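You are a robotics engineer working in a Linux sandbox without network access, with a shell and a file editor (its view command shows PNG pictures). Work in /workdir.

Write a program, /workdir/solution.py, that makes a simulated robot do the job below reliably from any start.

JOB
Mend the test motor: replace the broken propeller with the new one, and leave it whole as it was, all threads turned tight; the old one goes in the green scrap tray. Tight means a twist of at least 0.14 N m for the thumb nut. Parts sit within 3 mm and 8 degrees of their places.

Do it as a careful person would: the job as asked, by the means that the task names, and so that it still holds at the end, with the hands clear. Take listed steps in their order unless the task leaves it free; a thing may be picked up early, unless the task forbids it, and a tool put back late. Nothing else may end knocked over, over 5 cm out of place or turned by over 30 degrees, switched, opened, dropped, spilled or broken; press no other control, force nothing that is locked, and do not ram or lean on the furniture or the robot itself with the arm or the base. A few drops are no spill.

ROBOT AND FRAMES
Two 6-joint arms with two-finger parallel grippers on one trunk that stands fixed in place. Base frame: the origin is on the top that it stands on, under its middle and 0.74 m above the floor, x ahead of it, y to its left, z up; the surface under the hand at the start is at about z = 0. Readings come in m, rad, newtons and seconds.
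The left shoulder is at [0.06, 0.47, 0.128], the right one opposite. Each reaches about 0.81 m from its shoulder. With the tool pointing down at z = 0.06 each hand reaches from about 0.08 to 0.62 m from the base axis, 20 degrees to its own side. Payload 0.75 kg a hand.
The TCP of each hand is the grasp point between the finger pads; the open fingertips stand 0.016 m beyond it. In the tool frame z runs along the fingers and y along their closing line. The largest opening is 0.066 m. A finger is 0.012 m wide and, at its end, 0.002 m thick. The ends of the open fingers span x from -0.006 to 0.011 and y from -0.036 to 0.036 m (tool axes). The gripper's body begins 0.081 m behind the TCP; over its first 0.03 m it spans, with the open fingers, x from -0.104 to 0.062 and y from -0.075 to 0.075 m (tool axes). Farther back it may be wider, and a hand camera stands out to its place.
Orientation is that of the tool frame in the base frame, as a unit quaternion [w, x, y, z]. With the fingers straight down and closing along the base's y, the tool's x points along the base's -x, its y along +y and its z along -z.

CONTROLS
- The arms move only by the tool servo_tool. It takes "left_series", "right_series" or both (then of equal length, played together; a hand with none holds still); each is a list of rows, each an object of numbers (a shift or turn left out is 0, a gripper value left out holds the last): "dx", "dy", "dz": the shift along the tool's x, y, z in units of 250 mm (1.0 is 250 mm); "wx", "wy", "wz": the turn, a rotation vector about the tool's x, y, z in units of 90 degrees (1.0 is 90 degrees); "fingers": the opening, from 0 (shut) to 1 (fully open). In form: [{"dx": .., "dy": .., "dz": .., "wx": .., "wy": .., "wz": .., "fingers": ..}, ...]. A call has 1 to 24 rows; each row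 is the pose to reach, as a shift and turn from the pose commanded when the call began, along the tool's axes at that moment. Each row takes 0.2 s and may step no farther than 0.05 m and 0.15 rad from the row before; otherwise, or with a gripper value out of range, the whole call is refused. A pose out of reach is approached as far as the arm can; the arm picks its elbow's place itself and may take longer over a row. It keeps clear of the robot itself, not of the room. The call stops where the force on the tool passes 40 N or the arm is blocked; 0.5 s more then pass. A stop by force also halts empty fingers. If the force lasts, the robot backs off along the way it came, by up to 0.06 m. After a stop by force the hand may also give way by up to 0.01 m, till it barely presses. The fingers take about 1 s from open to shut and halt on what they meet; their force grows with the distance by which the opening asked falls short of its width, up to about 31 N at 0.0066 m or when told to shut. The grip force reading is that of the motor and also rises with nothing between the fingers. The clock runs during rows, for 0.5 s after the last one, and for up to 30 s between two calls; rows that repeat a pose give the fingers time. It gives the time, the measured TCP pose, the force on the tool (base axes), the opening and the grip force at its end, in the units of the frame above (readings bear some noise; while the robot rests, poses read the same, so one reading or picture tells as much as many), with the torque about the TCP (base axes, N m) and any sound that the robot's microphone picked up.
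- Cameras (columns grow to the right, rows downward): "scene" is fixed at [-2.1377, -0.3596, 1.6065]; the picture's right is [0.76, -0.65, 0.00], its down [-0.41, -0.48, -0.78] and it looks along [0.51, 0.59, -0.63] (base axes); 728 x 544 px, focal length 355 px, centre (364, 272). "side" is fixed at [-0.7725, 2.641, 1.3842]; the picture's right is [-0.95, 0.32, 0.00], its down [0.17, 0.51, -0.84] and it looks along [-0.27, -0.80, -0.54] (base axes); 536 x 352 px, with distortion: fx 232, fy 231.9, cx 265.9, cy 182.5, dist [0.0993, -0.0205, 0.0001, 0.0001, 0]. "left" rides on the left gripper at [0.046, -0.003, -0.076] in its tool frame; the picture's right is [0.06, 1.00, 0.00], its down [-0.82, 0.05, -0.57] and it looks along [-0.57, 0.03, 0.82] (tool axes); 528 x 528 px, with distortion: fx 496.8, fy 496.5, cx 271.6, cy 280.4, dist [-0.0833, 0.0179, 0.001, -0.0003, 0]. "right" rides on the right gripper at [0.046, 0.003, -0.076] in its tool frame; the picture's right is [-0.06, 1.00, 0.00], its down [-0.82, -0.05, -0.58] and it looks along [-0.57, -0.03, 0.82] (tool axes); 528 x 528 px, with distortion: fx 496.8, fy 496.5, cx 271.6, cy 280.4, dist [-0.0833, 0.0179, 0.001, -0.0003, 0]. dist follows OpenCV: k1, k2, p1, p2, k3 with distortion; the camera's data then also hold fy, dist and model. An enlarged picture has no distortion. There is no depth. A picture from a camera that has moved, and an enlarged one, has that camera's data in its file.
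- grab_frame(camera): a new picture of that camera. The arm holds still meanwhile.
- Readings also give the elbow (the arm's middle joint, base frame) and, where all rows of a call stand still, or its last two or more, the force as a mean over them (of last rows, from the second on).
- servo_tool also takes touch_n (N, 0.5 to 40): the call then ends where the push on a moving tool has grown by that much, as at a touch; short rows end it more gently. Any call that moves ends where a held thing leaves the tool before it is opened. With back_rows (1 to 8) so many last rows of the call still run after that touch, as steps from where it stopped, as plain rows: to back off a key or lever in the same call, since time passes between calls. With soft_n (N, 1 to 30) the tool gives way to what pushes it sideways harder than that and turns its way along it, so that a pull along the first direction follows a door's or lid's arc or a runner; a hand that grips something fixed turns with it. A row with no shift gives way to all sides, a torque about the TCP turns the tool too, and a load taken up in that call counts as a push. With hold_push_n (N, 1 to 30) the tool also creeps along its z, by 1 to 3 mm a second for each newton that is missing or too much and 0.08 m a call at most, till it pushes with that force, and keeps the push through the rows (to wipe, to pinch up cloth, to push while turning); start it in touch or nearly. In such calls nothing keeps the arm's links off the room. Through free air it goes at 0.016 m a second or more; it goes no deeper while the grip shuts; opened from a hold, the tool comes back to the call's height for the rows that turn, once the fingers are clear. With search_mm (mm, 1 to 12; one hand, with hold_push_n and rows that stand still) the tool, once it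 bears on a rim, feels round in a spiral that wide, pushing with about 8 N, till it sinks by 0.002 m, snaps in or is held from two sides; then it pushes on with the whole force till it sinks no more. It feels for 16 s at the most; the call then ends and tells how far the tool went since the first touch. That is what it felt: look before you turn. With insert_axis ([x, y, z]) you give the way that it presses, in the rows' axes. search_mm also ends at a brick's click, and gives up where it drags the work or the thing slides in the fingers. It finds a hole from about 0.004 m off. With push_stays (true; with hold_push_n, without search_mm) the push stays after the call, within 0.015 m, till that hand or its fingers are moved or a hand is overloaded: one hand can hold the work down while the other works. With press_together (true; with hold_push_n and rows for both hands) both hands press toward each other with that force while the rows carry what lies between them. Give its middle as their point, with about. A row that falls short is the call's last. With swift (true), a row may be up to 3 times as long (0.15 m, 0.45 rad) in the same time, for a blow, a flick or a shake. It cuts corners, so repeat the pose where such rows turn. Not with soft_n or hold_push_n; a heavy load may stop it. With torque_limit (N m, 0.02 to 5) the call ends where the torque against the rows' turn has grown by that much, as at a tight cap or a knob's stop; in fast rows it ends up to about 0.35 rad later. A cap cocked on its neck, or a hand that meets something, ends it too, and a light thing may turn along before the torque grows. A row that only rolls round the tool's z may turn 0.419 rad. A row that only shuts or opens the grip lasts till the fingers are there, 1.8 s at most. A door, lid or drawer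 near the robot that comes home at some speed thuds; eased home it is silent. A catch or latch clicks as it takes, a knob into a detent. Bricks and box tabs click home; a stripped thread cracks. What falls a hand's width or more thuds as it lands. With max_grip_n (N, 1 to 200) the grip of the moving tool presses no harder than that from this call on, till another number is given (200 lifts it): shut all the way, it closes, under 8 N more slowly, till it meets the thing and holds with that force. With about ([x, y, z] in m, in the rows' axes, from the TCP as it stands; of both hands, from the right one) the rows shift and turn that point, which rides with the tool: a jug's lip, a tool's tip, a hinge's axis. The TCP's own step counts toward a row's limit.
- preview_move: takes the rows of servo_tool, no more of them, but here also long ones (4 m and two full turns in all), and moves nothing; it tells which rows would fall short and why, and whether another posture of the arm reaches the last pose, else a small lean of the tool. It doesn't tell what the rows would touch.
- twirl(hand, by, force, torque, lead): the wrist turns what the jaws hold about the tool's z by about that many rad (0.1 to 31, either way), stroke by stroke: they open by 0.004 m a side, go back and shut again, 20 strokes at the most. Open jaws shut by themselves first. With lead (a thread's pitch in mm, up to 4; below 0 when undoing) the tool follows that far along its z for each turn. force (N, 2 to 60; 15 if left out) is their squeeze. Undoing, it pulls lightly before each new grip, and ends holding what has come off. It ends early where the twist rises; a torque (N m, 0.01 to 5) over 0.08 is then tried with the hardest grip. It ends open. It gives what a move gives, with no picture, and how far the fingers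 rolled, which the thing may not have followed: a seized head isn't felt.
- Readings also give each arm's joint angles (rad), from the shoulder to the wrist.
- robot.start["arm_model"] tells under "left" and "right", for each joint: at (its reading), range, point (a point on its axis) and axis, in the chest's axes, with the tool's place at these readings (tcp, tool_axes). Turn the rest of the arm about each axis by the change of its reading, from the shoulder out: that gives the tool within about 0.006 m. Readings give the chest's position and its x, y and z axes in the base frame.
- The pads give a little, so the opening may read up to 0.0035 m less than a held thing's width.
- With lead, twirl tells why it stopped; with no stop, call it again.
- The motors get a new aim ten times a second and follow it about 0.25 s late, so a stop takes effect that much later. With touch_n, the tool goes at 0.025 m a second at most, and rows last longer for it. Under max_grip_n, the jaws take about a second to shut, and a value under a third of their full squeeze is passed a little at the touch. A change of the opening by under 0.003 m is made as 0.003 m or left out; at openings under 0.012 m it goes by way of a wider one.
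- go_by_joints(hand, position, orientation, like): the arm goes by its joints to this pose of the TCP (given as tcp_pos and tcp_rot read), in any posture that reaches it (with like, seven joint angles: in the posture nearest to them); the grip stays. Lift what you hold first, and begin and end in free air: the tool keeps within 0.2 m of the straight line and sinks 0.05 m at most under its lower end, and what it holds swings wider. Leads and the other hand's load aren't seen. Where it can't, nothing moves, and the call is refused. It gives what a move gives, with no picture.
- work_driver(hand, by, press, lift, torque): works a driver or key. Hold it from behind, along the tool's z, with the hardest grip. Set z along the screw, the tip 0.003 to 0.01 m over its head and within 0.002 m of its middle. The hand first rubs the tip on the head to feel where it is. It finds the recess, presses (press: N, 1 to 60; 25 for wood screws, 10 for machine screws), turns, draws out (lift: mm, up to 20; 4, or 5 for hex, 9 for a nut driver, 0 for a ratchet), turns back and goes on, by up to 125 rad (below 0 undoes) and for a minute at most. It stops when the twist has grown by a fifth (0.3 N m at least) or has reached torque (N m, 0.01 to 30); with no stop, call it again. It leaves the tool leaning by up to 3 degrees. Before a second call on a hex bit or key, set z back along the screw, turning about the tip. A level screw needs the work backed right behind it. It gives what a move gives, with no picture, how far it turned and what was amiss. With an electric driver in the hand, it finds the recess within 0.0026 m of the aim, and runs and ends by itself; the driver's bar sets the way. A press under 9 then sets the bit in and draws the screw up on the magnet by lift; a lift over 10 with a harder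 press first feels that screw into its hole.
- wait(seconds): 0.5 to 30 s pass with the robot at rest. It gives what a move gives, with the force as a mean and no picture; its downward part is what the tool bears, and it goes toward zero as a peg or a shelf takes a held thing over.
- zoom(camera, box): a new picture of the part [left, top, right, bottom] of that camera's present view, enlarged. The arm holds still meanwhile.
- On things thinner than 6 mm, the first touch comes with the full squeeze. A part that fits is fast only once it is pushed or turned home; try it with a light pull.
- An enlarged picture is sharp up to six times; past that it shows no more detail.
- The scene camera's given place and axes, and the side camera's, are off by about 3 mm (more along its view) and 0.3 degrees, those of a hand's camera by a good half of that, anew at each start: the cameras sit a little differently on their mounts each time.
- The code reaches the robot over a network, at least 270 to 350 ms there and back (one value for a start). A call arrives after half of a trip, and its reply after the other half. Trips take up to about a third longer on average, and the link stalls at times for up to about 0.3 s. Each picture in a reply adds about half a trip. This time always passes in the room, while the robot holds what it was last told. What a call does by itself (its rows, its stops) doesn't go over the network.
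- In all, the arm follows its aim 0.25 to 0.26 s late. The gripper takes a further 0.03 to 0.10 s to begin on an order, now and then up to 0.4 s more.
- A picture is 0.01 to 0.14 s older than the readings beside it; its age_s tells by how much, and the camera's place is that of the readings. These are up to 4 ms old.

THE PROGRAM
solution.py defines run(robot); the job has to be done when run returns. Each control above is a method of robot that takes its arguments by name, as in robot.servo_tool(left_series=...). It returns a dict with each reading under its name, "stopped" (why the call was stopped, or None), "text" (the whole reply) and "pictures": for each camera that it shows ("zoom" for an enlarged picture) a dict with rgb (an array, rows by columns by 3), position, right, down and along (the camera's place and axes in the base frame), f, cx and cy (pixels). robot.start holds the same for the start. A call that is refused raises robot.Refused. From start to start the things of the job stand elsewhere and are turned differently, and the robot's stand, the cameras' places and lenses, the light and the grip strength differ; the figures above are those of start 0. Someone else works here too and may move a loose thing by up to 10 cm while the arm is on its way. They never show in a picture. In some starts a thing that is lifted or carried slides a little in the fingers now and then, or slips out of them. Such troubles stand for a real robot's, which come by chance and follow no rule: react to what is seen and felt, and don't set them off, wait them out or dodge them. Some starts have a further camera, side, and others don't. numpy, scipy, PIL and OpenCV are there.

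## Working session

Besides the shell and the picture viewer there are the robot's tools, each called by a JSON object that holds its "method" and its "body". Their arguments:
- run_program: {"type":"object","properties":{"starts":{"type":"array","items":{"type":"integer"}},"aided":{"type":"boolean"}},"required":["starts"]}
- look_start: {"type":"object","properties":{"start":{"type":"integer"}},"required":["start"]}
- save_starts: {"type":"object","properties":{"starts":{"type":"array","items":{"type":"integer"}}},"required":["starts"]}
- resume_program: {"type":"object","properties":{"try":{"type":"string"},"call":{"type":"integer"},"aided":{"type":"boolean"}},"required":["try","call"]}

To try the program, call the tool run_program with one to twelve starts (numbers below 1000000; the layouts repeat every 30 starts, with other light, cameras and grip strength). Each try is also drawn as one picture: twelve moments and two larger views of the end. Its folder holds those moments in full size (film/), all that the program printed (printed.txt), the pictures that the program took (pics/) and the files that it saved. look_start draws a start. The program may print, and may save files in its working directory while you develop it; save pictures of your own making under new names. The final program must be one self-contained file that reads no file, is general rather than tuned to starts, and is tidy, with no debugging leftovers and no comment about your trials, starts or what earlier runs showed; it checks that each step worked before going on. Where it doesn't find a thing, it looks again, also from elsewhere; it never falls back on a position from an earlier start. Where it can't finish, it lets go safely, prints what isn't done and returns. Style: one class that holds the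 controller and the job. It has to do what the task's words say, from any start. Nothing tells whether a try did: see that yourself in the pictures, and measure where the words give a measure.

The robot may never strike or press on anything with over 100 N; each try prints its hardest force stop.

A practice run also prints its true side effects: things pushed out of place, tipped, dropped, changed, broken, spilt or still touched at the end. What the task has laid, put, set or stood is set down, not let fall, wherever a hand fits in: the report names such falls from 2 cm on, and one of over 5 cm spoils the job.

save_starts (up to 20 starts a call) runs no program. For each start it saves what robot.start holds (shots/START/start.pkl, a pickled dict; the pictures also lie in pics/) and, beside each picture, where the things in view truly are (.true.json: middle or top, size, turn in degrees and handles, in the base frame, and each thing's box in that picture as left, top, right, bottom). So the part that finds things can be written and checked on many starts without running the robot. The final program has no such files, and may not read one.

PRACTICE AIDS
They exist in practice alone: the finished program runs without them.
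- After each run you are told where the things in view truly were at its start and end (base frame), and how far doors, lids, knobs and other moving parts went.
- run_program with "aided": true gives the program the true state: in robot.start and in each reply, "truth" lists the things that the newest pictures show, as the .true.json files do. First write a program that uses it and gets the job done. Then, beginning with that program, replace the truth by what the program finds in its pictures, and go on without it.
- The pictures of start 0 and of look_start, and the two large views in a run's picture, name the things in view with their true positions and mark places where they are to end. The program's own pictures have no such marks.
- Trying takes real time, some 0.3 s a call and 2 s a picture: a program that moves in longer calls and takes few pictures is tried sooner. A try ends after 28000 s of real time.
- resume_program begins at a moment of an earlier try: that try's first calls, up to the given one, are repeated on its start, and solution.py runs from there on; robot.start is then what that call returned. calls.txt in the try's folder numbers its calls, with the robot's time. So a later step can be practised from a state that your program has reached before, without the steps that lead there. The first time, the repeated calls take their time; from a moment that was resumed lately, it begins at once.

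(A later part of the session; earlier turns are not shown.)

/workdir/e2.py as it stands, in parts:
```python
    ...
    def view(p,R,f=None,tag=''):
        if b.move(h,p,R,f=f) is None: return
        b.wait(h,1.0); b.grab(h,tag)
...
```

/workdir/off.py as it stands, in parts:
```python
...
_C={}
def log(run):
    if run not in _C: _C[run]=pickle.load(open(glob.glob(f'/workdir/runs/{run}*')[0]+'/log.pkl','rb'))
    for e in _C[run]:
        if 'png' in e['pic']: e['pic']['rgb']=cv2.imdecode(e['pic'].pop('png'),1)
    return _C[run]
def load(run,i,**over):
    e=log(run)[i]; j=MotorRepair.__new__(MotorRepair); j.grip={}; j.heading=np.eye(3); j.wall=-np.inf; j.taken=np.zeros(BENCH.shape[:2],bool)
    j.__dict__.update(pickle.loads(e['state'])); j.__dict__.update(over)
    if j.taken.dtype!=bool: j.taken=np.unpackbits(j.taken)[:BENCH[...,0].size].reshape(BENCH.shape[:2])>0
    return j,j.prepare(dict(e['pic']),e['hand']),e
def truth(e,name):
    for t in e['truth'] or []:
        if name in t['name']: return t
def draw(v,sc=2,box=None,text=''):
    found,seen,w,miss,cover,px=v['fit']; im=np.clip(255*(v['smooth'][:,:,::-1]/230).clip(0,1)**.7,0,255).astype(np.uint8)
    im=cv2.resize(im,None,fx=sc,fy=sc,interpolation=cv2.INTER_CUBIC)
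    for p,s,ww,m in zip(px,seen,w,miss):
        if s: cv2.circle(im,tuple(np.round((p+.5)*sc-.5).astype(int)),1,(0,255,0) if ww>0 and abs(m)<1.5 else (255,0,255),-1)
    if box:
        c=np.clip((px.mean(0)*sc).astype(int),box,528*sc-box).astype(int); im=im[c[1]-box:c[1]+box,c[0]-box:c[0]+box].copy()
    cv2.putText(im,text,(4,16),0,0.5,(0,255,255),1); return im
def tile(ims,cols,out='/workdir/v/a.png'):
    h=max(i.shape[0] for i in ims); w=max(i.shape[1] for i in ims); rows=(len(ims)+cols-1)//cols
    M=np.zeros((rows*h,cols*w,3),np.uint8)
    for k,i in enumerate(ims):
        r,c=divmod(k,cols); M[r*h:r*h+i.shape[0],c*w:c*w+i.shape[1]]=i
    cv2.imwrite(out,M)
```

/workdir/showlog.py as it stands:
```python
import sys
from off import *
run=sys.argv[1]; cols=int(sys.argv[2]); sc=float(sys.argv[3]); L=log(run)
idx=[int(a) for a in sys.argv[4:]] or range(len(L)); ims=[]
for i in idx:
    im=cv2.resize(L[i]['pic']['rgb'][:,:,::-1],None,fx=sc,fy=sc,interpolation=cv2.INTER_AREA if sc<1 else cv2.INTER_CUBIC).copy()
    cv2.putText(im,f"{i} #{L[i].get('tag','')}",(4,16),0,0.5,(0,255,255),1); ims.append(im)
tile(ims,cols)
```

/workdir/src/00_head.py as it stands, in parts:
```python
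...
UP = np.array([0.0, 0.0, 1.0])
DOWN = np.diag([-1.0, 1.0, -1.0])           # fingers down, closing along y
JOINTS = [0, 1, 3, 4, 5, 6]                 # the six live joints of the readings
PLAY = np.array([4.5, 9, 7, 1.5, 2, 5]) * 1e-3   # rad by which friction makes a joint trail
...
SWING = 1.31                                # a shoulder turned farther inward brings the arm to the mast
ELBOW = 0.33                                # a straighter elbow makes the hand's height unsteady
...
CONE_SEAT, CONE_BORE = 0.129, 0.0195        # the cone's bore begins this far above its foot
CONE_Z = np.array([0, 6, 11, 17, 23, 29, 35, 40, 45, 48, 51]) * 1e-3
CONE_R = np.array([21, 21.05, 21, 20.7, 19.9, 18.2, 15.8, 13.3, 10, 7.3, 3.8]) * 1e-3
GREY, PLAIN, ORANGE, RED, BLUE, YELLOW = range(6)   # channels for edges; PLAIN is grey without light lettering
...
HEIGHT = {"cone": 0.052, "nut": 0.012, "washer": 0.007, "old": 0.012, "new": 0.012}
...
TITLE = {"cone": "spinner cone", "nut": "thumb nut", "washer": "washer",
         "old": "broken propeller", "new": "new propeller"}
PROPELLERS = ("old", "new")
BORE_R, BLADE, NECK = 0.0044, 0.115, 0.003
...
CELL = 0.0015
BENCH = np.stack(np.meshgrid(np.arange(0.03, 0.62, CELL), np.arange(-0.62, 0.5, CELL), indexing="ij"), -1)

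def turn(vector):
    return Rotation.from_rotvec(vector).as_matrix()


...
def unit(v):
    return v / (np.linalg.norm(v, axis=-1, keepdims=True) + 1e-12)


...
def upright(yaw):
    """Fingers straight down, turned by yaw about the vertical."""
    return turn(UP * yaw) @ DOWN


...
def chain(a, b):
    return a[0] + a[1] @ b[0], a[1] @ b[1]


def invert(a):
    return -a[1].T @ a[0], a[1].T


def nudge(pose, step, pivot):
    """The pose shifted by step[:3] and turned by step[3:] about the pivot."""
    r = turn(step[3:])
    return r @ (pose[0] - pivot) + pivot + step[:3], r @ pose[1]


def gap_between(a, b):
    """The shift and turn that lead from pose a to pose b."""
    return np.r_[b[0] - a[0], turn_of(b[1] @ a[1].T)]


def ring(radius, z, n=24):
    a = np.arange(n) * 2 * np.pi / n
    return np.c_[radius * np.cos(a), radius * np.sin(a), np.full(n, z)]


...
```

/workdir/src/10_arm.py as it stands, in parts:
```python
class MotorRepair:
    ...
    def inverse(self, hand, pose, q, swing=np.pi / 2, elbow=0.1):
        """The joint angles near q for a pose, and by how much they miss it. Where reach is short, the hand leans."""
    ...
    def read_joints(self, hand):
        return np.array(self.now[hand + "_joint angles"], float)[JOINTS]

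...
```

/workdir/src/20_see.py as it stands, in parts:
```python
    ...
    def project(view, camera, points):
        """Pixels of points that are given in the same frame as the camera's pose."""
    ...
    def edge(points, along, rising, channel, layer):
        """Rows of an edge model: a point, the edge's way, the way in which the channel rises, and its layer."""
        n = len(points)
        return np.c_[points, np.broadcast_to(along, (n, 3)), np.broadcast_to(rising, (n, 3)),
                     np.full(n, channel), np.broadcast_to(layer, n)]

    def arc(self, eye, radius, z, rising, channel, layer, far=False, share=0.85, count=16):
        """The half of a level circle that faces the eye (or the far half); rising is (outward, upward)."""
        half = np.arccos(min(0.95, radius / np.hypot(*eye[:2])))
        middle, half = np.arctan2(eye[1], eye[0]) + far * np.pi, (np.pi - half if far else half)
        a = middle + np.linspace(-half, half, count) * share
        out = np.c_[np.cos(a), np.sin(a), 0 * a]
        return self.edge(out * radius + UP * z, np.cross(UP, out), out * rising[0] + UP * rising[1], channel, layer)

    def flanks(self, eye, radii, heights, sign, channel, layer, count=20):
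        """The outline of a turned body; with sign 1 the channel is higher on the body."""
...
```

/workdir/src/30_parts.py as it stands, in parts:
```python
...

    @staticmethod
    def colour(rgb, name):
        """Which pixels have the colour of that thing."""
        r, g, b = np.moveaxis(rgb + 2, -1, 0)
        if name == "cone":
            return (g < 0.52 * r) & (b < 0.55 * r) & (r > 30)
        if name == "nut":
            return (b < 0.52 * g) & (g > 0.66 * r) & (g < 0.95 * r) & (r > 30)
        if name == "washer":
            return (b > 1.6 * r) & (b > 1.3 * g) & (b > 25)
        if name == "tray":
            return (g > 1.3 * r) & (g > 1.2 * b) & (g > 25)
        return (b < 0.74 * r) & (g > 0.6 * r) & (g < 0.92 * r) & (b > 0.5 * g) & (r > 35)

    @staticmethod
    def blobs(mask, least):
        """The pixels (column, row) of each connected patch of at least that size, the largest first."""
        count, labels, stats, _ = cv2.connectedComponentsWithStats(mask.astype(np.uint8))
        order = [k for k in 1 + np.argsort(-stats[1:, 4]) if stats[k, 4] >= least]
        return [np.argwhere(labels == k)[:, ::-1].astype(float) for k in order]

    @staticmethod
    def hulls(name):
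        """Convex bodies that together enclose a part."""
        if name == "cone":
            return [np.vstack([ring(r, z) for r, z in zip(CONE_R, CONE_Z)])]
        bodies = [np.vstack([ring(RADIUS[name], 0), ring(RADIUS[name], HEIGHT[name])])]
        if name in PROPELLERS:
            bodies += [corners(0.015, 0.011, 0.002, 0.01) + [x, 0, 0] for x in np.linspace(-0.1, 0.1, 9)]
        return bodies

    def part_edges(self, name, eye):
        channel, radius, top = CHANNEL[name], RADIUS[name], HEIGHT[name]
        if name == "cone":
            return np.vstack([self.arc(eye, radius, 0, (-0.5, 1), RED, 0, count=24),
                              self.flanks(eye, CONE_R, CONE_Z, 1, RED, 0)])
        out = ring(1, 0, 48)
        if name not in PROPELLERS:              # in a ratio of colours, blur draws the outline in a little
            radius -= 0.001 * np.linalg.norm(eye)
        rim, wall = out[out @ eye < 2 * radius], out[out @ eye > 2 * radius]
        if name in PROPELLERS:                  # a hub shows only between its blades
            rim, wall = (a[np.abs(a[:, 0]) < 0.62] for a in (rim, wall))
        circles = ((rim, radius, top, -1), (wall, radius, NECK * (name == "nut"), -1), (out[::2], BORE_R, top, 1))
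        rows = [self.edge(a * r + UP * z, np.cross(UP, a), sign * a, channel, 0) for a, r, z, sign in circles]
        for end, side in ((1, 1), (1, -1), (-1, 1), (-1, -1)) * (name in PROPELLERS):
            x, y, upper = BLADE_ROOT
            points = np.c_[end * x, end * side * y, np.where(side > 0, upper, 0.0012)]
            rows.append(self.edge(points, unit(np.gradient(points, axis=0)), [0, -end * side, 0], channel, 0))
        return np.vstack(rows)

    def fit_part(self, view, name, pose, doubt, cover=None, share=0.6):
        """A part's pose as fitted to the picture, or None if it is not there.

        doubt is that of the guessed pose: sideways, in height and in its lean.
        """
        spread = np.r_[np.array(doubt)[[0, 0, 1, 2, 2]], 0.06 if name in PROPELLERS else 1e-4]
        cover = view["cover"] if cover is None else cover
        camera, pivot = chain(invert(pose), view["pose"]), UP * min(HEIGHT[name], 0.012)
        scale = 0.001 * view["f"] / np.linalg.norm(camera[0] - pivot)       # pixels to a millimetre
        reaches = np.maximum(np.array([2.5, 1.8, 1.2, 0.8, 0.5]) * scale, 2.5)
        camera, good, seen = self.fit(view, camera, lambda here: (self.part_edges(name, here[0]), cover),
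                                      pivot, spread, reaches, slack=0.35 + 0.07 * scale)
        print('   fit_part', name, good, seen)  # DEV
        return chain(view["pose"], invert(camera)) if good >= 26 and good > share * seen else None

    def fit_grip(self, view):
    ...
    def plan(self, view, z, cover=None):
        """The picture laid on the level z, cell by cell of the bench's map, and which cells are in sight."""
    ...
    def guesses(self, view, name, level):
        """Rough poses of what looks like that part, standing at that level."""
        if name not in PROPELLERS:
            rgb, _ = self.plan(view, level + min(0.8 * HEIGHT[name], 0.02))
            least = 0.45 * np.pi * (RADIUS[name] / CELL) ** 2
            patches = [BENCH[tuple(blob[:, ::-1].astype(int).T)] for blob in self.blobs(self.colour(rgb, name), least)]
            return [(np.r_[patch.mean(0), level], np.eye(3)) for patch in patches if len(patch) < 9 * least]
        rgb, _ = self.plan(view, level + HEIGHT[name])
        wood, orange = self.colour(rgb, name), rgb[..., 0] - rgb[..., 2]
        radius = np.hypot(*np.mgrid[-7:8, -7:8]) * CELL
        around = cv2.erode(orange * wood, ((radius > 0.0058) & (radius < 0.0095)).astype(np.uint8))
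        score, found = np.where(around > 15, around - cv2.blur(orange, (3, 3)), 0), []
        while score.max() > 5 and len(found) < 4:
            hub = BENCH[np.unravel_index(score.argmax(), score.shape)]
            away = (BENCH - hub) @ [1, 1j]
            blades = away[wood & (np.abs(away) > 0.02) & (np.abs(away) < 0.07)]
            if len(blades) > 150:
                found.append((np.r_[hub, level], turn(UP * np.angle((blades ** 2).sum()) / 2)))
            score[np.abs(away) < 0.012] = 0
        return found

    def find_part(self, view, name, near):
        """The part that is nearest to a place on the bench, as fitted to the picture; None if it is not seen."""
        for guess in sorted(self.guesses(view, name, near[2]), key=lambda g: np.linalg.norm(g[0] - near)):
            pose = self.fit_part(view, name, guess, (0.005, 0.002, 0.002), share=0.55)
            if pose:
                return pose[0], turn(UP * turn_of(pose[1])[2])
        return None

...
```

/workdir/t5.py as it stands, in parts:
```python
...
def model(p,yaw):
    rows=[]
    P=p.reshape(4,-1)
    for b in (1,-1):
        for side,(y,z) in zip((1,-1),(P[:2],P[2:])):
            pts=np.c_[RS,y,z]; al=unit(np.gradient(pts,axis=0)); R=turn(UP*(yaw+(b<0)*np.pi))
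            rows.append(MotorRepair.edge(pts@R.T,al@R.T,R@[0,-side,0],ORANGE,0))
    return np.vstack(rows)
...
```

View /workdir/v/a.png

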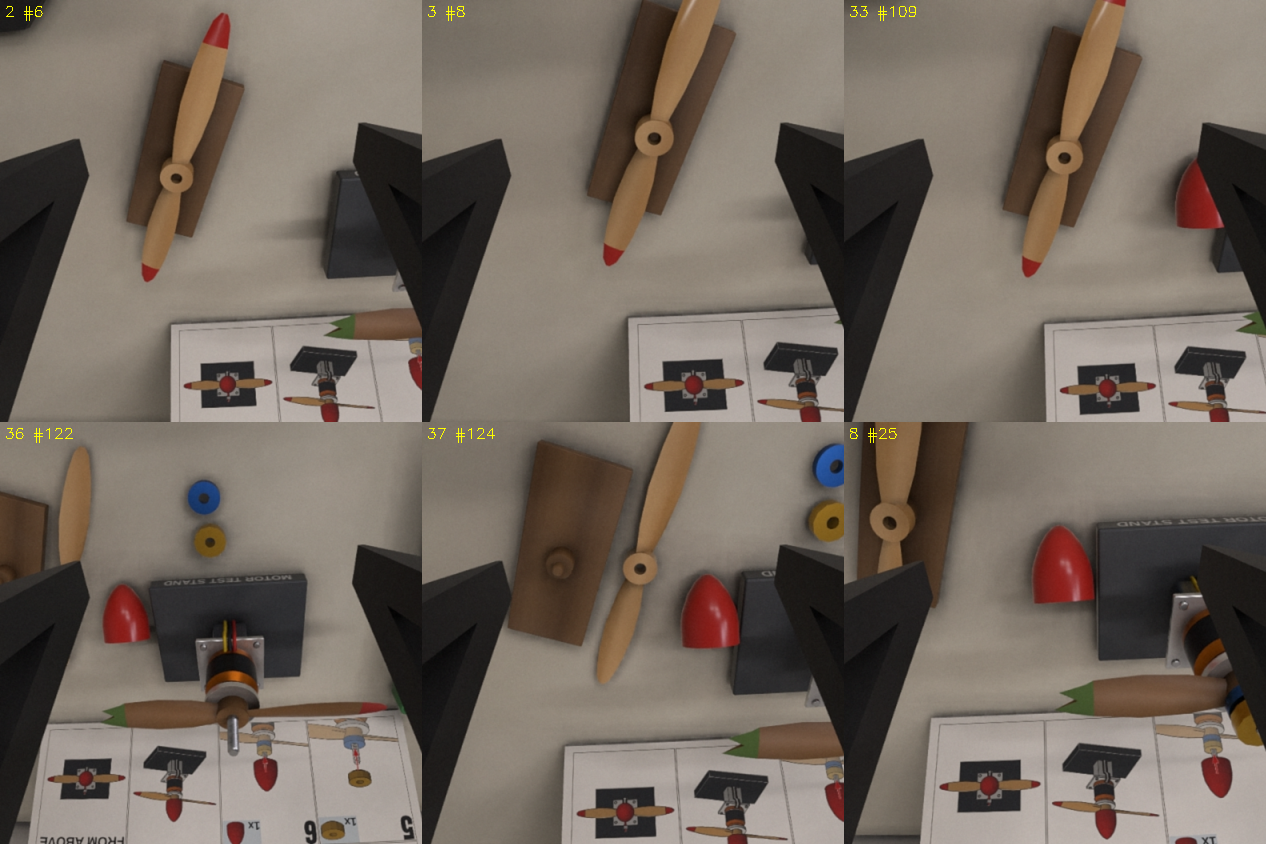

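```bash
cd /workdir; grep -hE "LANDED|DROP|LOST" runs/033_start[0234]/trace.txt | paste - - | cut -c1-120; cat > x16.py <<'E'
from off import *
j,v,e=load('033_start1',3)
print(np.array(j.model['right']['range'])[JOINTS].T); print(np.array(j.model['left']['range'])[JOINTS].T)
print(np.array(j.model['right']['axis'])[JOINTS]); print(np.array(j.model['right']['point'])[JOINTS]); print(np.array(j.model['right']['at'])[JOINTS]); print(np.array(j.model['left']['axis'])[JOINTS])
def hz(beta,roll):
    z=np.array([np.cos(beta),np.sin(beta),0]); return turn(z*roll)@np.c_[UP,np.cross(z,UP),z]
for meet in ([0.25,0,0.25],[0.3,0,0.3],[0.22,0,0.3]):
  for hand,s in (('right',1),('left',-1)):
    for b in (90,60):
      for roll in (0,90,-90):
        q=j.read_joints(hand); here=(np.array([0.25,-s*0.2,0.25]),DOWN); q=j.inverse(hand,here,q)[0]
        goal=(np.array(meet),hz(s*np.radians(b),np.radians(roll))); st=gap_between(here,goal); worst=0; big=0; lo=9
        for k in range(1,31):
            q1,m=j.inverse(hand,nudge(here,st*k/30,here[0]),q,SWING,ELBOW); worst=max(worst,m); big=max(big,np.abs(q1-q).max()); q=q1; lo=min(lo,q[4])
        print(meet,hand,b,roll,q,round(worst,4),round(big,2),round(lo,2))
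E
python3 x16.py
```

```text
DROP cone [-30.57  -5.22 217.01] False	LANDED cone [ -2.   1. 156.] tilt 0 look 7
DROP cone [-103.91  -13.71  217.98] True	LANDED cone [-197.    8.   19.] tilt 118 look 8
DROP nut [ -81.44 -122.93  220.68] True	LANDED nut [ -70. -115.    6.] tilt 0 look 21
DROP washer [-95.75 -13.92 217.83] True	LANDED washer [-79. -12.   4.] tilt 0 look 26
DROP old [-51.8   33.78 215.04] False	LANDED old [-77. -12.  18.] tilt 90 look 31
DROP new [-82.   -55.31 219.29] True	LANDED new [-110.  -87.   13.] tilt 15 look 36
DROP cone [-33.67  -3.7  221.02] False	LANDED cone [  0.   4. 156.] tilt 0 look 8
DROP cone [-84.42 -10.69 217.78] True	LANDED cone [-369.  -77.   19.] tilt 118 look 7
DROP nut [-12.85  -0.83 210.2 ] True	LANDED nut [-176.  -77.    6.] tilt 180 look 20
DROP washer [-202.55  -67.29  219.11] True	LANDED washer [-171.  -52.    4.] tilt 180 look 25
DROP old [-148.11   38.84  216.06] True	LANDED old [-149.    7.   11.] tilt 169 look 30
DROP new [-21.95 -61.99 221.84] True	LANDED new [  -7. -100.    6.] tilt 0 look 35
[[-3.05 -1.82  0.03 -3.05 -1.83 -3.05]
 [ 3.05  1.22  3.11  3.05  2.2   3.05]]
[[-3.05 -1.82  0.03 -3.05 -1.83 -3.05]
 [ 3.05  1.22  3.11  3.05  2.2   3.05]]
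[[ 0.    0.    1.  ]
 [-0.51  0.86  0.  ]
 [-0.51  0.86  0.  ]
 [ 0.82  0.49  0.3 ]
 [-0.51  0.86  0.  ]
 [-0.01 -0.01 -1.  ]]
[[ 0.06 -0.47 -0.05]
 [ 0.06 -0.47  0.  ]
 [ 0.06 -0.47  0.31]
 [ 0.22 -0.38  0.37]
 [ 0.3  -0.33  0.4 ]
 [ 0.3  -0.33  0.29]]
[ 0.53 -0.21  1.47  0.    1.9   0.53]
[[ 0.    0.   -1.  ]
 [ 0.    1.    0.  ]
 [ 0.    1.    0.  ]
 [-0.95  0.   -0.31]
 [ 0.    1.   -0.  ]
 [ 0.02  0.    1.  ]]
[0.25, 0, 0.25] right 90 0 [0.96 0.08 2.1  2.26 0.84 0.69] 0.0 0.13 0.84
[0.25, 0, 0.25] right 90 90 [0.96 0.08 2.1  2.26 0.84 2.26] 0.0 0.12 0.84
[0.25, 0, 0.25] right 90 -90 [ 0.96  0.08  2.1   2.25  0.84 -0.88] 0.0 0.13 0.63
[0.25, 0, 0.25] right 60 0 [1.16 0.01 2.18 3.02 0.6  0.1 ] 0.0108 0.3 0.38
[0.25, 0, 0.25] right 60 90 [ 1.28  0.03  2.17 -2.76  0.66  1.27] 0.0211 0.26 0.43
[0.25, 0, 0.25] right 60 -90 [ 1.28  0.03  2.17  0.38 -0.66  1.27] 0.0 0.94 -0.66
[0.25, 0, 0.25] left 90 0 [0.96 0.08 2.1  2.26 0.84 0.69] 0.0 0.13 0.84
[0.25, 0, 0.25] left 90 90 [ 0.96  0.08  2.1   2.25  0.84 -0.88] 0.0 0.13 0.63
[0.25, 0, 0.25] left 90 -90 [0.96 0.08 2.1  2.25 0.84 2.26] 0.0 0.12 0.84
[0.25, 0, 0.25] left 60 0 [1.16 0.01 2.18 3.02 0.6  0.1 ] 0.0108 0.3 0.38
[0.25, 0, 0.25] left 60 90 [ 1.28  0.03  2.17  0.38 -0.66  1.27] 0.0 0.94 -0.66
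[0.25, 0, 0.25] left 60 -90 [ 1.28  0.03  2.17 -2.76  0.66  1.27] 0.0211 0.26 0.43
[0.3, 0, 0.3] right 90 0 [0.84 0.09 1.89 2.   0.82 0.98] 0.0 0.11 0.82
[0.3, 0, 0.3] right 90 90 [0.84 0.09 1.89 2.   0.82 2.55] 0.0 0.09 0.82
[0.3, 0, 0.3] right 90 -90 [ 0.84  0.09  1.89  2.    0.82 -0.59] 0.0 0.11 0.73
[0.3, 0, 0.3] right 60 0 [ 1.08 -0.01  2.02  3.02  0.43  0.11] 0.0049 0.3 0.34
[0.3, 0, 0.3] right 60 90 [ 1.13 -0.01  2.02 -2.95  0.45  1.4 ] 0.0117 0.23 0.45
[0.3, 0, 0.3] right 60 -90 [ 1.08 -0.01  2.02  3.02  0.43 -1.47] 0.0049 1.33 0.06
[0.3, 0, 0.3] left 90 0 [0.84 0.09 1.89 2.   0.82 0.98] 0.0 0.11 0.82
[0.3, 0, 0.3] left 90 90 [ 0.84  0.09  1.89  2.    0.82 -0.59] 0.0 0.11 0.73
[0.3, 0, 0.3] left 90 -90 [0.84 0.09 1.89 2.   0.82 2.55] 0.0 0.09 0.82
[0.3, 0, 0.3] left 60 0 [ 1.08 -0.01  2.02  3.02  0.43  0.11] 0.0049 0.3 0.34
[0.3, 0, 0.3] left 60 90 [ 1.08 -0.01  2.02  3.02  0.43 -1.47] 0.0049 1.33 0.07
[0.3, 0, 0.3] left 60 -90 [ 1.13 -0.01  2.02 -2.95  0.45  1.4 ] 0.0117 0.23 0.45
[0.22, 0, 0.3] right 90 0 [ 1.04 -0.05  2.07  2.21  0.69  0.81] 0.0 0.15 0.69
[0.22, 0, 0.3] right 90 90 [ 1.04 -0.05  2.07  2.21  0.68  2.38] 0.0 0.13 0.68
[0.22, 0, 0.3] right 90 -90 [ 1.04 -0.05  2.07  2.2   0.69 -0.76] 0.0 0.14 0.57
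[0.22, 0, 0.3] right 60 0 [ 1.22 -0.11  2.12  3.02  0.42  0.11] 0.0134 0.47 0.22
[0.22, 0, 0.3] right 60 90 [ 1.31 -0.1   2.13 -2.76  0.49  1.23] 0.0266 0.32 0.3
[0.22, 0, 0.3] right 60 -90 [ 1.31 -0.14  1.97 -1.42  0.18  3.02] 0.0177 0.61 0.14
[0.22, 0, 0.3] left 90 0 [ 1.04 -0.05  2.07  2.21  0.69  0.81] 0.0 0.15 0.69
[0.22, 0, 0.3] left 90 90 [ 1.04 -0.05  2.07  2.2   0.69 -0.76] 0.0 0.14 0.57
[0.22, 0, 0.3] left 90 -90 [ 1.04 -0.05  2.07  2.21  0.68  2.38] 0.0 0.12 0.68
[0.22, 0, 0.3] left 60 0 [ 1.22 -0.11  2.12  3.02  0.42  0.11] 0.0134 0.47 0.22
[0.22, 0, 0.3] left 60 90 [ 1.31 -0.14  1.97 -1.42  0.18  3.02] 0.0177 0.61 0.14
[0.22, 0, 0.3] left 60 -90 [ 1.31 -0.1   2.13 -2.76  0.49  1.23] 0.0266 0.32 0.31
```

```bash
cd /workdir; cp -r src src_bak3; cat > x17.py <<'E'
from off import *
import io,contextlib,sys
rows=[]
for run in ['031_start10','031_start13','031_start2','031_start9','032_start11','032_start6','033_start1','033_start2','033_start4']:
    L=log(run)
    for i,e in enumerate(L):
        if not e['truth']: continue
        j=None
        for name in ('cone','nut','washer','old','new'):
            t=truth(e,TITLE[name])
            if not t or t['centre'][2]>0.05: continue
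            if j is None: j,v,e=load(run,i)
            if j.stand is None or name in j.held.values() or j.held[e['hand']]: continue
            c=np.array(t['centre']); lev=0.024 if name=='new' and c[2]>0.028 else 0
            real=j.plan; j.plan=lambda view,z,cover=None: real(view,z,view['cover'])
            gs=[g for g in j.guesses(v,name,lev) if np.hypot(*(g[0]-c)[:2])<0.035]; j.plan=real
            if not gs: continue
            out=[]
            for d in ((0.005,0.002,0.002),(0.015,0.015,0.15)):
                with contextlib.redirect_stdout(io.StringIO()) as f: p=j.fit_part(v,name,gs[0],d,share=0)
                g,s=map(int,f.getvalue().split()[-2:])
                out+=[g,s]+([(p[0][2]+HEIGHT[name]/2-c[2])*1000,np.degrees(np.arccos(p[1][2,2]))] if p else [np.nan]*2)
            rows.append((run,i,name,t['tilt'],np.linalg.norm(v['pose'][0]-c),out))
    _C.clear()
pickle.dump(rows,open('/tmp/fits.pkl','wb'))
for name in ('cone','nut','washer','old','new'):
    for lo,hi in ((0,0.17),(0.17,0.35),(0.35,1)):
        a=np.array([r[5] for r in rows if r[2]==name and r[3]==0 and lo<r[4]<hi]).reshape(-1,8); a=a[a[:,0]>np.maximum(26,0.55*a[:,1])]
        if len(a): print(name,lo,len(a),'share',np.percentile(a[:,0]/a[:,1],[0,10,50]),'gain',np.percentile(a[:,4]/a[:,0],[50,90,100]),'dz tight',np.nanpercentile(a[:,2],[0,50,100]),'dz',np.nanpercentile(a[:,6],[0,10,50,90,100]),'tilt',np.nanpercentile(a[:,7],[50,90,100]))
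for r in rows:
    if r[3] not in (0,) and (r[2] in PROPELLERS or r[2]=='cone' or r[1]%3==0): print(r[:4],round(r[4],2),np.array(r[5]).round(0))
E
python3 x17.py
```

```text
Traceback (most recent call last):
  File "/workdir/x17.py", line 24, in <module>
    _C.clear()
    ^^
NameError: name '_C' is not defined
```

```bash
cd /workdir; sed -i 's/^    _C.clear()/    __import__("off")._C.clear()/' x17.py; time python3 x17.py
```

```text
cone 0 26 share [1. 1. 1.] gain [1. 1. 1.] dz tight [-0.24  0.89  1.77] dz [0.05 0.29 1.04 1.55 1.79] tilt [0.42 1.28 2.  ]
cone 0.17 53 share [0.82 1.   1.  ] gain [1.   1.04 1.21] dz tight [-2.93 -1.61  0.36] dz [-3.81 -3.48 -2.1  -0.79  2.11] tilt [0.44 1.38 2.34]
nut 0 14 share [0.88 0.9  0.91] gain [1.04 1.09 1.11] dz tight [0.35 0.96 1.72] dz [-2.51 -1.4   1.3   2.2   2.32] tilt [ 4.06  8.12 12.13]
nut 0.17 33 share [0.57 0.65 0.74] gain [1.12 1.37 1.47] dz tight [-12.52  -1.42   2.35] dz [-15.94 -10.76  -1.06   1.53   5.88] tilt [ 7.01 11.86 15.22]
nut 0.35 4 share [0.61 0.62 0.63] gain [1.18 1.24 1.26] dz tight [-4.75 -3.63 -3.31] dz [-13.65 -12.34  -9.03  -8.29  -8.07] tilt [7.67 8.53 8.76]
washer 0 10 share [0.78 0.88 0.9 ] gain [1.06 1.13 1.18] dz tight [-3.18  0.01  0.88] dz [-8.16 -0.95  0.47  0.88  1.16] tilt [3.18 4.73 5.72]
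washer 0.17 15 share [0.83 0.84 0.88] gain [1.   1.02 1.11] dz tight [-6.37 -3.74 -0.89] dz [-8.6  -8.31 -6.8  -2.05 -1.04] tilt [ 3.14  5.9  10.51]
washer 0.35 1 share [0.88 0.88 0.88] gain [1. 1. 1.] dz tight [-6.68 -6.68 -6.68] dz [-9.7 -9.7 -9.7 -9.7 -9.7] tilt [2.18 2.18 2.18]
old 0 12 share [0.93 0.94 0.96] gain [1.   1.   1.01] dz tight [0.24 0.97 1.83] dz [0.25 0.49 1.03 1.55 1.97] tilt [0.57 1.06 1.12]
old 0.17 17 share [0.85 0.86 0.91] gain [1.   1.02 1.03] dz tight [-6.02 -1.26 -0.38] dz [-9.93 -8.2  -1.6  -0.05  0.92] tilt [1.36 2.11 2.55]
new 0 18 share [0.85 0.9  0.96] gain [0.99 1.   1.03] dz tight [-0.85  0.5   1.64] dz [-0.38 -0.14  0.61  1.69  1.87] tilt [0.88 1.78 1.97]
new 0.17 43 share [0.56 0.61 0.9 ] gain [0.99 1.02 1.12] dz tight [-4.21  0.34  2.27] dz [-7.73 -5.55  0.45  2.7   4.5 ] tilt [3.87 6.53 8.04]
new 0.35 8 share [0.58 0.6  0.82] gain [1.04 1.1  1.1 ] dz tight [-2.01  0.75  2.21] dz [-6.03 -5.05 -0.54  2.74  3.76] tilt [3.74 4.39 5.2 ]
('032_start6', 24, 'washer', 180) 0.28 [63. 72. -4.  0. 65. 72. -4. 13.]
('032_start6', 60, 'nut', 180) 0.13 [45. 72. -9.  0. 45. 72. -7.  6.]
('033_start1', 7, 'cone', 118) 0.37 [21. 60. nan nan 28. 64.  1. 27.]
('033_start1', 8, 'cone', 118) 0.28 [19. 56. nan nan 23. 64. nan nan]
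('033_start1', 9, 'cone', 118) 0.28 [11. 56. nan nan 16. 56. nan nan]
('033_start1', 11, 'cone', 118) 0.23 [ 2. 24. nan nan  6. 24. nan nan]
('033_start1', 21, 'cone', 118) 0.37 [22. 60. nan nan 25. 64. nan nan]
('033_start1', 22, 'cone', 118) 0.32 [22. 62. nan nan 26. 64. 10. 24.]
('033_start1', 23, 'cone', 118) 0.28 [10. 54. nan nan 12. 54. nan nan]
('033_start1', 24, 'cone', 118) 0.25 [13. 60. nan nan 15. 62. nan nan]
('033_start1', 25, 'cone', 118) 0.24 [13. 60. nan nan 18. 54. nan nan]
('033_start1', 26, 'cone', 118) 0.37 [20. 60. nan nan 28. 64.  9. 26.]
('033_start1', 27, 'cone', 118) 0.34 [25. 64. nan nan 25. 64. nan nan]
('033_start1', 28, 'cone', 118) 0.27 [10. 56. nan nan 11. 52. nan nan]
('033_start1', 29, 'cone', 118) 0.24 [14. 60. nan nan 19. 58. nan nan]
('033_start1', 30, 'cone', 118) 0.23 [14. 62. nan nan 18. 64. nan nan]
('033_start1', 31, 'cone', 118) 0.37 [20. 60. nan nan 28. 64.  8. 27.]
('033_start1', 32, 'cone', 118) 0.29 [12. 47. nan nan 25. 50. nan nan]
('033_start1', 33, 'cone', 118) 0.32 [ 5. 36. nan nan 11. 44. nan nan]
('033_start1', 36, 'cone', 118) 0.37 [20. 60. nan nan 29. 64.  6. 27.]
('033_start1', 37, 'cone', 118) 0.3 [20. 60. nan nan 28. 64.  7. 24.]
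('033_start1', 37, 'new', 180) 0.29 [35. 78. -2.  0. 40. 78.  1. 13.]
('033_start2', 9, 'cone', 118) 0.27 [19. 44. nan nan 30. 54. 17. 18.]
('033_start2', 36, 'old', 179) 0.34 [70. 78. -5.  0. 69. 78. -4.  2.]
('033_start2', 36, 'new', 15) 0.35 [26. 78. -7.  0.  8. 78. nan nan]
('033_start2', 37, 'cone', 118) 0.27 [ 0. 25. nan nan  0. 25. nan nan]
('033_start2', 37, 'new', 15) 0.28 [27. 78. -6.  0. 38. 78.  0. 20.]
('033_start4', 21, 'nut', 180) 0.29 [48. 72. -4.  0. 62. 72.  1. 18.]
('033_start4', 30, 'nut', 180) 0.34 [ 53.  72.  -9.   0.  62.  72. -21.  12.]
('033_start4', 30, 'washer', 180) 0.34 [63. 72. -5.  0. 69. 72. -7.  9.]
('033_start4', 30, 'old', 169) 0.34 [54. 74. -2.  0. 69. 74. -3. 11.]
('033_start4', 31, 'old', 169) 0.28 [64. 78. -1.  0. 76. 78. -3. 11.]
('033_start4', 35, 'old', 169) 0.33 [53. 73. -2.  0. 69. 73. -4. 11.]
real	2m9.383s
user	2m10.904s
sys	0m5.524s
```

```bash
cd /workdir; python3 showlog.py 033_start2 3 0.8 8 9 31 32 36 37 2>&1 | tail -1
```

```text
(no output)
```

View /workdir/v/a.png

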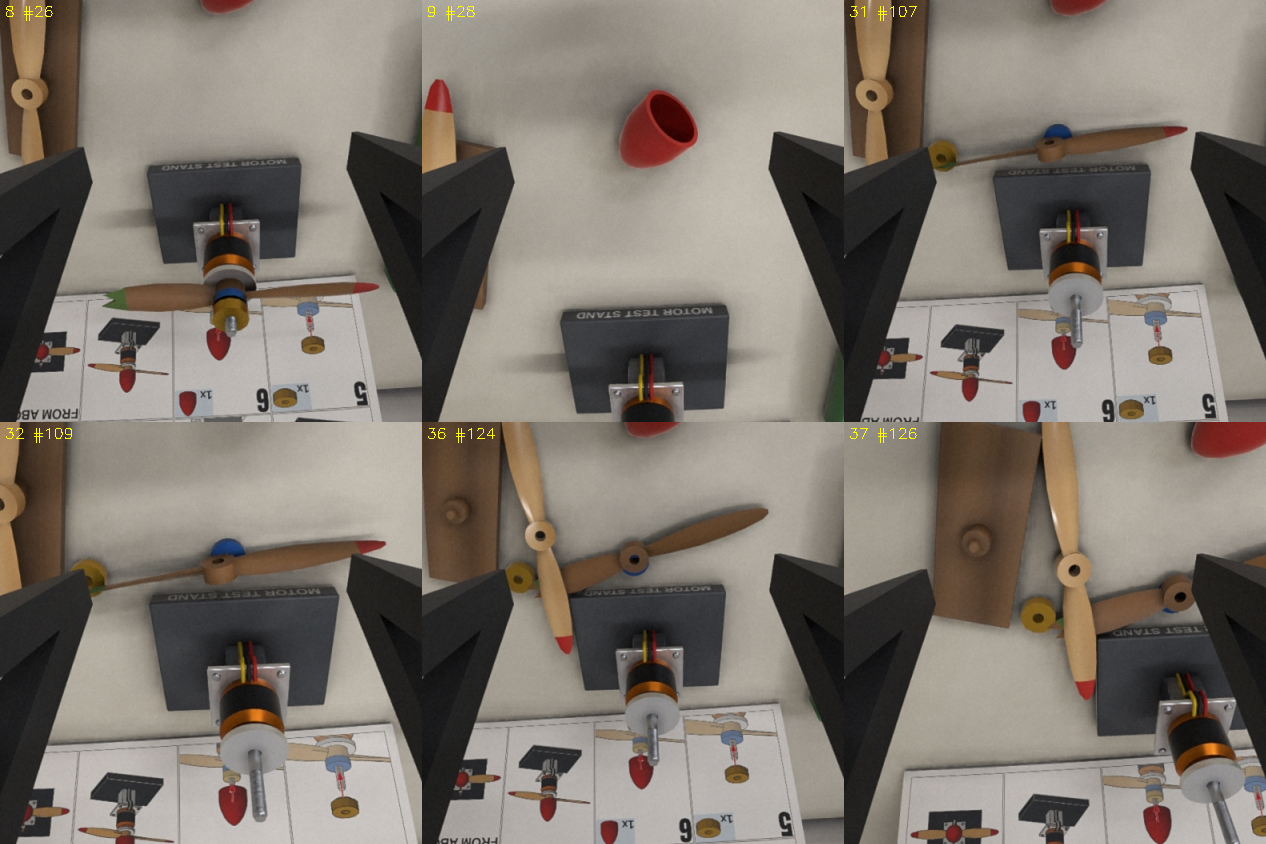

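```bash
cd /workdir; cat > /tmp/ed.py <<'E'
import sys; sys.path.insert(0,'/workdir'); from sub import sub
sub('00_head.py','''JOINTS = [''','''OTHER = {"right": "left", "left": "right"}
HOME = {"right": np.array([0.22, -0.3, 0.25]), "left": np.array([0.22, 0.32, 0.27])}
MEET = np.array([0.28, 0, 0.31])            # where one hand passes a part to the other
JOINTS = [''')
sub('00_head.py','''CONE_Z = np''','''CONE_MOUTH, CONE_SLANT = 0.0175, np.radians(118)    # the radius of its hollow; its tilt when it lies on its side
CONE_Z = np''')
sub('00_head.py','np.arange(0.03, 0.62, CELL)','np.arange(-0.02, 0.62, CELL)')
sub('00_head.py','''def nudge(''','''def turned_over(name, pose):
    return chain(pose, (UP * HEIGHT[name], DOWN))


def nudge(''')

sub('30_parts.py','''        if name == "cone":
            return np.vstack([self.arc(eye, radius, 0, (-0.5, 1), RED, 0, count=24),
                              self.flanks(eye, CONE_R, CONE_Z, 1, RED, 0)])
        out = ring(1, 0, 48)
''','''        out, below = ring(1, 0, 48), eye[2] < 0
        if name == "cone":
            mouth = self.edge(out[::2] * CONE_MOUTH, np.cross(UP, out[::2]), out[::2], RED, 0)
            return np.vstack([self.arc(eye, radius, 0, (-0.5, 1), RED, 0, far=below, count=24),
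                              self.flanks(eye, CONE_R, CONE_Z, 1, RED, 0)] + [mouth] * int(unit(eye)[2] < -0.3))
''')
sub('30_parts.py','''        circles = ((rim, radius, top, -1), (wall, radius, NECK * (name == "nut"), -1), (out[::2], BORE_R, top, 1))
''','''        neck, (near, far) = NECK * (name == "nut"), (0, top) if below else (top, 0)
        circles = ((rim, radius, max(near, neck), -1), (wall, radius, max(far, neck), -1), (out[::2], BORE_R, near, 1))
''')
sub('30_parts.py','''    def fit_part(self, view, name, pose, doubt, cover=None, share=0.6):
        """A part's pose as fitted to the picture, or None if it is not there.
''','''    def rate_part(self, view, name, pose, doubt, cover=None):
        """A part's pose as fitted to the picture, with the numbers of edge points that agree and that are in sight.
''')
sub('30_parts.py','''        reaches = np.maximum(np.array([2.5, 1.8, 1.2, 0.8, 0.5]) * scale, 2.5)
''','''        reaches = np.maximum(np.array([6, 4] * (doubt[0] > 0.006) + [2.5, 1.8, 1.2, 0.8, 0.5]) * scale, 2.5)
''')
sub('30_parts.py','''        print('   fit_part', name, good, seen)  # DEV
        return chain(view["pose"], invert(camera)) if good >= 26 and good > share * seen else None
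''','''        return chain(view["pose"], invert(camera)), good, seen

    def fit_part(self, view, name, pose, doubt, cover=None, share=0.6):
        """A part's pose as fitted to the picture, or None if it is not there."""
        pose, good, seen = self.rate_part(view, name, pose, doubt, cover)
        print('   fit_part', name, good, seen)  # DEV
        return pose if good >= 26 and good > share * seen else None
''')
sub('30_parts.py','self.plan(view, level + min(0.8 * HEIGHT[name], 0.02))','self.plan(view, level + min(0.8 * HEIGHT[name], 0.02), view["cover"])')
sub('30_parts.py','self.plan(view, level + HEIGHT[name])','self.plan(view, level + HEIGHT[name], view["cover"])')
s=open('/workdir/src/30_parts.py').read()
a=s.index('    def find_part('); b=s.index('    @staticmethod\n    def find_box')
s=s[:a]+'''    @staticmethod
    def ways_to_lie(name, seat):
        """The poses in which a part may rest at a seat, each with its doubt; the first one is upright."""
        ways = [(seat, (0.005, 0.002, 0.002))]
        if name == "nut":
            ways.append((turned_over(name, seat), ways[0][1]))
        for heading in np.radians(np.arange(0, 360, 24)) if name == "cone" else ():
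            axes = turn(UP * heading) @ turn([0, CONE_SLANT, 0])
            ways.append(((seat[0] + UP * 0.021 - 0.021 * axes[:, 2], axes), (0.008, 0.008, 0.1)))
        for tilt in (-0.18, 0.18) if name in PROPELLERS else ():
            ways.append((chain(seat, (UP * 0.005, turn([0, tilt, 0]))), (0.005, 0.005, 0.05)))
        return ways

    def shows_its_back(self, view, pose):
        """Whether the new propeller's tips are in sight without the red that they bear on top."""
        tips = np.array([[x, y, 0.006] for x in (-0.108, -0.104, 0.104, 0.108) for y in (-0.002, 0, 0.002)])
        u, v = np.round(self.project(view, view["pose"], tips @ pose[1].T + pose[0])).astype(int).T
        inside = (u >= 0) & (v >= 0) & (u < view["rgb"].shape[1]) & (v < view["rgb"].shape[0])
        rgb = view["smooth"][v[inside], u[inside]]
        print('   tips', inside.sum(), self.colour(rgb, "new").sum(), self.colour(rgb, "cone").sum())  # DEV
        return self.colour(rgb, "new").sum() >= 4 and self.colour(rgb, "cone").sum() < 2

    def find_part(self, view, name, near):
        """The part that is nearest to a place on the bench, as fitted to the picture; None if it is not seen."""
        twin = self.place.get({"old": "new", "new": "old"}.get(name))
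        for seat in sorted(self.guesses(view, name, near[2]), key=lambda g: np.linalg.norm(g[0] - near)):
            if twin is not None and np.hypot(*(seat[0] - twin)[:2]) < 0.025:
                continue
            fits = [self.rate_part(view, name, *way) for way in self.ways_to_lie(name, seat)]
            scores = np.array([2 * good - seen for _, good, seen in fits]) - 10 * (np.arange(len(fits)) > 0)
            pose, good, seen = fits[scores.argmax()]
            print('   find_part', name, good, seen, 'way', scores.argmax(), scores[0], scores[1:].max(initial=-99))  # DEV
            if good >= 26 and good > (0.7 if scores.argmax() else 0.55) * seen:
                return turned_over(name, pose) if name == "new" and self.shows_its_back(view, pose) else pose
        return None

'''+s[b:]
open('/workdir/src/30_parts.py','w').write(s)
E
python3 /tmp/ed.py
python3 - <<'E'
s=open('/workdir/off.py').read()
s=s.replace("    if j.taken.dtype!=bool: j.taken=np.unpackbits(j.taken)[:BENCH[...,0].size].reshape(BENCH.shape[:2])>0\n","""    if j.taken.dtype!=bool:
        bits=np.unpackbits(j.taken); n=len(bits)//BENCH.shape[1]; j.taken=np.zeros(BENCH.shape[:2],bool); j.taken[-n:]=bits[:n*BENCH.shape[1]].reshape(n,-1)>0
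""")
open('/workdir/off.py','w').write(s)
E
cat > x18.py <<'E'
from off import *
import io,contextlib,sys,off
rows=[]
for run in sys.argv[1:]:
    L=log(run)
    for i,e in enumerate(L):
        if not e['truth']: continue
        j=None
        for name in ('cone','nut','washer','old','new'):
            t=truth(e,TITLE[name])
            if not t or t['centre'][2]>0.05: continue
            if j is None: j,v,e=load(run,i)
            if j.stand is None or name in j.held.values(): continue
            c=np.array(t['centre']); lev=0.024 if name=='new' and c[2]>0.028 else 0
            px=j.project(v,v['pose'],c)
            if (px<30).any() or (px>498).any() or v['cover'][int(px[1]),int(px[0])] or np.linalg.norm(v['pose'][0]-c)>0.36: continue
            j.place.pop('new',None); j.place.pop('old',None)
            with contextlib.redirect_stdout(io.StringIO()) as f: p=j.find_part(v,name,np.r_[c[:2],lev])
            txt=f.getvalue().replace('find_part','').replace('\n','|').replace('   ',' ')
            if p is None: print(run,i,name,t['tilt'],'NONE',px.round(),txt); continue
            tilt=np.degrees(np.arccos(np.clip(p[1][2,2],-1,1))); d=(p[0]+p[1][:,2]*HEIGHT[name]/2-c)*1000
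            bad=abs(tilt-t['tilt'])>5 and not (name in('washer','old') and abs(180-tilt-t['tilt'])<5)
            if bad or t['tilt'] or np.linalg.norm(d)>25: print(run,i,name,t['tilt'],'BAD'*bad,round(tilt),d.round(),txt)
            else:
                w=f.getvalue().split('way')[1].split(); rows.append((name,int(w[1])-int(w[2])))
    off._C.clear()
for name in ('cone','nut','old','new'): print(name,np.sort([r[1] for r in rows if r[0]==name])[:8],sum(r[0]==name for r in rows))
E
(python3 x18.py 033_start1 033_start2 033_start4 032_start6 > /tmp/a.txt 2>&1 &  python3 x18.py 031_start10 031_start13 031_start2 031_start9 032_start11 > /tmp/b.txt 2>&1; wait); cut -c1-150 /tmp/a.txt /tmp/b.txt
```

```text
Traceback (most recent call last):
  File "/workdir/x18.py", line 23, in <module>
    if bad or t['tilt'] or np.linalg.norm(d)>25: print(run,i,name,t['tilt'],'BAD'*bad,round(tilt),d.round(),txt)
                                                                            ~~~~~^~~~
TypeError: can't multiply sequence by non-int of type 'numpy.bool'
031_start10 22 new 0 NONE [271. 487.] 
031_start10 25 new 0 NONE [268. 482.] 
031_start10 49 nut 0 BAD 180 [ 3. -0.  3.]   nut 65 72 way 1 24 48|
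031_start13 22 new 0 NONE [214. 481.] 
031_start13 25 new 0 NONE [216. 484.] 
031_start13 26 new 0 NONE [211. 498.] 
031_start13 43 nut 0 NONE [457.  39.] 
031_start2 3 new 0 NONE [382.  42.] 
031_start2 51 nut 0 BAD 180 [-6. -0.  3.]   nut 66 72 way 1 34 50|
031_start9 2 new 0 BAD 6 [-5. -2.  1.]   new 68 78 way 2 44 48| tips 12 6 6|
031_start9 11 new 0 NONE [324. 439.] 
031_start9 12 new 0 NONE [325. 431.] 
031_start9 13 new 0 NONE [325. 440.] 
031_start9 14 new 0 NONE [326. 437.] 
031_start9 15 new 0 NONE [326. 438.] 
031_start9 16 new 0 NONE [327. 432.]   new 39 78 way 0 0 0|
031_start9 17 new 0 NONE [324. 436.]   new 45 78 way 2 -2 2|
031_start9 18 new 0 NONE [323. 438.] 
031_start9 21 new 0 NONE [216. 437.] 
031_start9 22 new 0 NONE [221. 447.] 
031_start9 25 new 0 NONE [212. 442.] 
031_start9 26 new 0 NONE [214. 464.] 
031_start9 27 nut 0 BAD 180 [-0. -3.  3.]   nut 63 72 way 1 42 44|
031_start9 43 nut 0 BAD 180 [-3. -1.  2.]   nut 57 72 way 1 24 32|
031_start9 49 nut 0 BAD 180 [-1. -2. -1.]   nut 67 72 way 1 40 52|
032_start11 3 new 0 NONE [424. 252.] 
032_start11 12 new 0 NONE [311. 318.] 
032_start11 13 new 0 NONE [308. 321.] 
032_start11 14 new 0 NONE [308. 317.] 
032_start11 15 new 0 NONE [308. 319.] 
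032_start11 16 new 0 NONE [311. 309.] 
032_start11 17 new 0 NONE [309. 309.] 
032_start11 18 new 0 NONE [312. 307.] 
032_start11 19 new 0 NONE [310. 307.] 
032_start11 20 new 0 NONE [311. 306.] 
032_start11 23 new 0 NONE [248. 312.]   new 51 73 way 2 13 19|
032_start11 24 new 0 NONE [244. 329.] 
032_start11 25 new 0 NONE [323. 265.] 
032_start11 27 new 0 NONE [241. 330.] 
032_start11 28 new 0 NONE [245. 348.] 
Traceback (most recent call last):
  File "/workdir/x18.py", line 23, in <module>
    if bad or t['tilt'] or np.linalg.norm(d)>25: print(run,i,name,t['tilt'],'BAD'*bad,round(tilt),d.round(),txt)
                                                                            ~~~~~^~~~
TypeError: can't multiply sequence by non-int of type 'numpy.bool'
```

```bash
cd /workdir; sed -i "s/'BAD'\*bad/'BAD'*int(bad)/" x18.py; cat > x19.py <<'E'
from off import *
import io,contextlib,sys,off
def step(j,v,pose):
    eye=(v['pose'][0]-pose[0]); a=np.arctan2(eye[1],eye[0])+np.linspace(-0.9,0.9,15)
    r=np.linspace(0.0062,0.0112,16); top=pose[0]+pose[1][:,2]*0.012*(pose[1][2,2]>0)
    P=top+r[:,None,None]*np.c_[np.cos(a),np.sin(a),0*a]
    uv=j.project(v,v['pose'],P).astype(np.float32)
    g=cv2.remap(np.ascontiguousarray(v['channels'][...,GREY]),uv[...,0],uv[...,1],cv2.INTER_LINEAR)
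    return np.median(np.ptp(g,axis=0)/g.mean(0))
ims=[]
for run in sys.argv[1:]:
    L=log(run); out=[]
    for i,e in enumerate(L):
        t=truth(e,'thumb nut')
        if not t or t['centre'][2]>0.05: continue
        j,v,e=load(run,i); c=np.array(t['centre']); d=np.linalg.norm(v['pose'][0]-c)
        if d>0.3 or 'nut' in j.held.values(): continue
        gs=[g for g in j.guesses(v,'nut',0) if np.hypot(*(g[0]-c)[:2])<0.035]
        if not gs: continue
        a=j.rate_part(v,'nut',gs[0],(0.005,0.002,0.002))
        if len(ims)<12 and d>0.2 and i%3==1: ims.append(draw(v,6,150,f'{run} {i}'))
        b=j.rate_part(v,'nut',turned_over('nut',gs[0]),(0.005,0.002,0.002))
        out.append(f"t{t['tilt']} d{d:.2f} {a[1]}/{b[1]} {step(j,v,a[0]):.2f} {step(j,v,b[0]):.2f}")
    print(run,' | '.join(out)); off._C.clear()
tile(ims,4)
E
python3 x19.py 033_start1 033_start2 033_start4 032_start6 031_start10 031_start13 031_start2 031_start9 032_start11
```

```text
033_start1 t0 d0.29 48/60 0.03 0.05 | t0 d0.25 59/57 0.04 0.04 | t0 d0.23 62/59 0.04 0.04 | t0 d0.24 64/58 0.04 0.04 | t0 d0.22 57/54 0.03 0.04 | t0 d0.27 38/42 nan nan
033_start2 t0 d0.29 48/62 0.04 0.03 | t0 d0.29 40/54 0.05 0.05 | t0 d0.28 13/13 0.07 0.07 | t0 d0.27 15/10 0.07 0.07 | t0 d0.29 38/52 0.04 0.04
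033_start4 t180 d0.29 49/48 0.30 0.29 | t180 d0.29 47/44 0.40 0.39 | t180 d0.30 61/48 0.31 0.31
032_start6 t0 d0.19 40/31 0.54 1.14 | t0 d0.28 38/45 0.04 0.04 | t0 d0.30 54/52 0.03 0.03 | t0 d0.29 46/66 0.04 0.04 | t0 d0.13 65/61 0.07 0.06 | t0 d0.10 65/57 0.09 0.06 | t180 d0.30 64/48 0.46 0.43 | t180 d0.13 46/65 0.25 0.32 | t180 d0.10 59/65 0.42 0.44
031_start10 t0 d0.29 57/61 0.04 0.19 | t0 d0.28 48/65 0.04 0.05 | t0 d0.13 66/64 0.10 0.09 | t0 d0.10 65/58 0.17 0.21
031_start13 t0 d0.30 57/62 0.03 0.02 | t0 d0.28 60/65 0.09 0.09 | t0 d0.14 69/60 0.05 0.05 | t0 d0.10 68/53 0.21 0.27 | t0 d0.27 63/67 0.26 0.27 | t0 d0.14 68/61 0.04 0.05 | t0 d0.10 67/51 0.22 0.23
031_start2 t0 d0.30 12/13 0.71 0.64 | t0 d0.28 53/66 0.08 0.07 | t0 d0.14 64/62 0.29 0.31 | t0 d0.10 66/58 0.19 0.15
031_start9 t0 d0.29 57/63 0.04 0.04 | t0 d0.29 62/55 0.05 0.05 | t0 d0.30 48/57 0.04 0.09 | t0 d0.28 56/67 0.07 0.09 | t0 d0.13 65/62 0.22 0.19 | t0 d0.11 63/57 0.29 0.21
032_start11 t0 d0.29 51/65 0.08 0.08 | t0 d0.13 65/62 0.35 0.24 | t0 d0.10 66/53 0.18 0.20/workdir/x19.py:9: RuntimeWarning: invalid value encountered in divide
  return np.median(np.ptp(g,axis=0)/g.mean(0))
```

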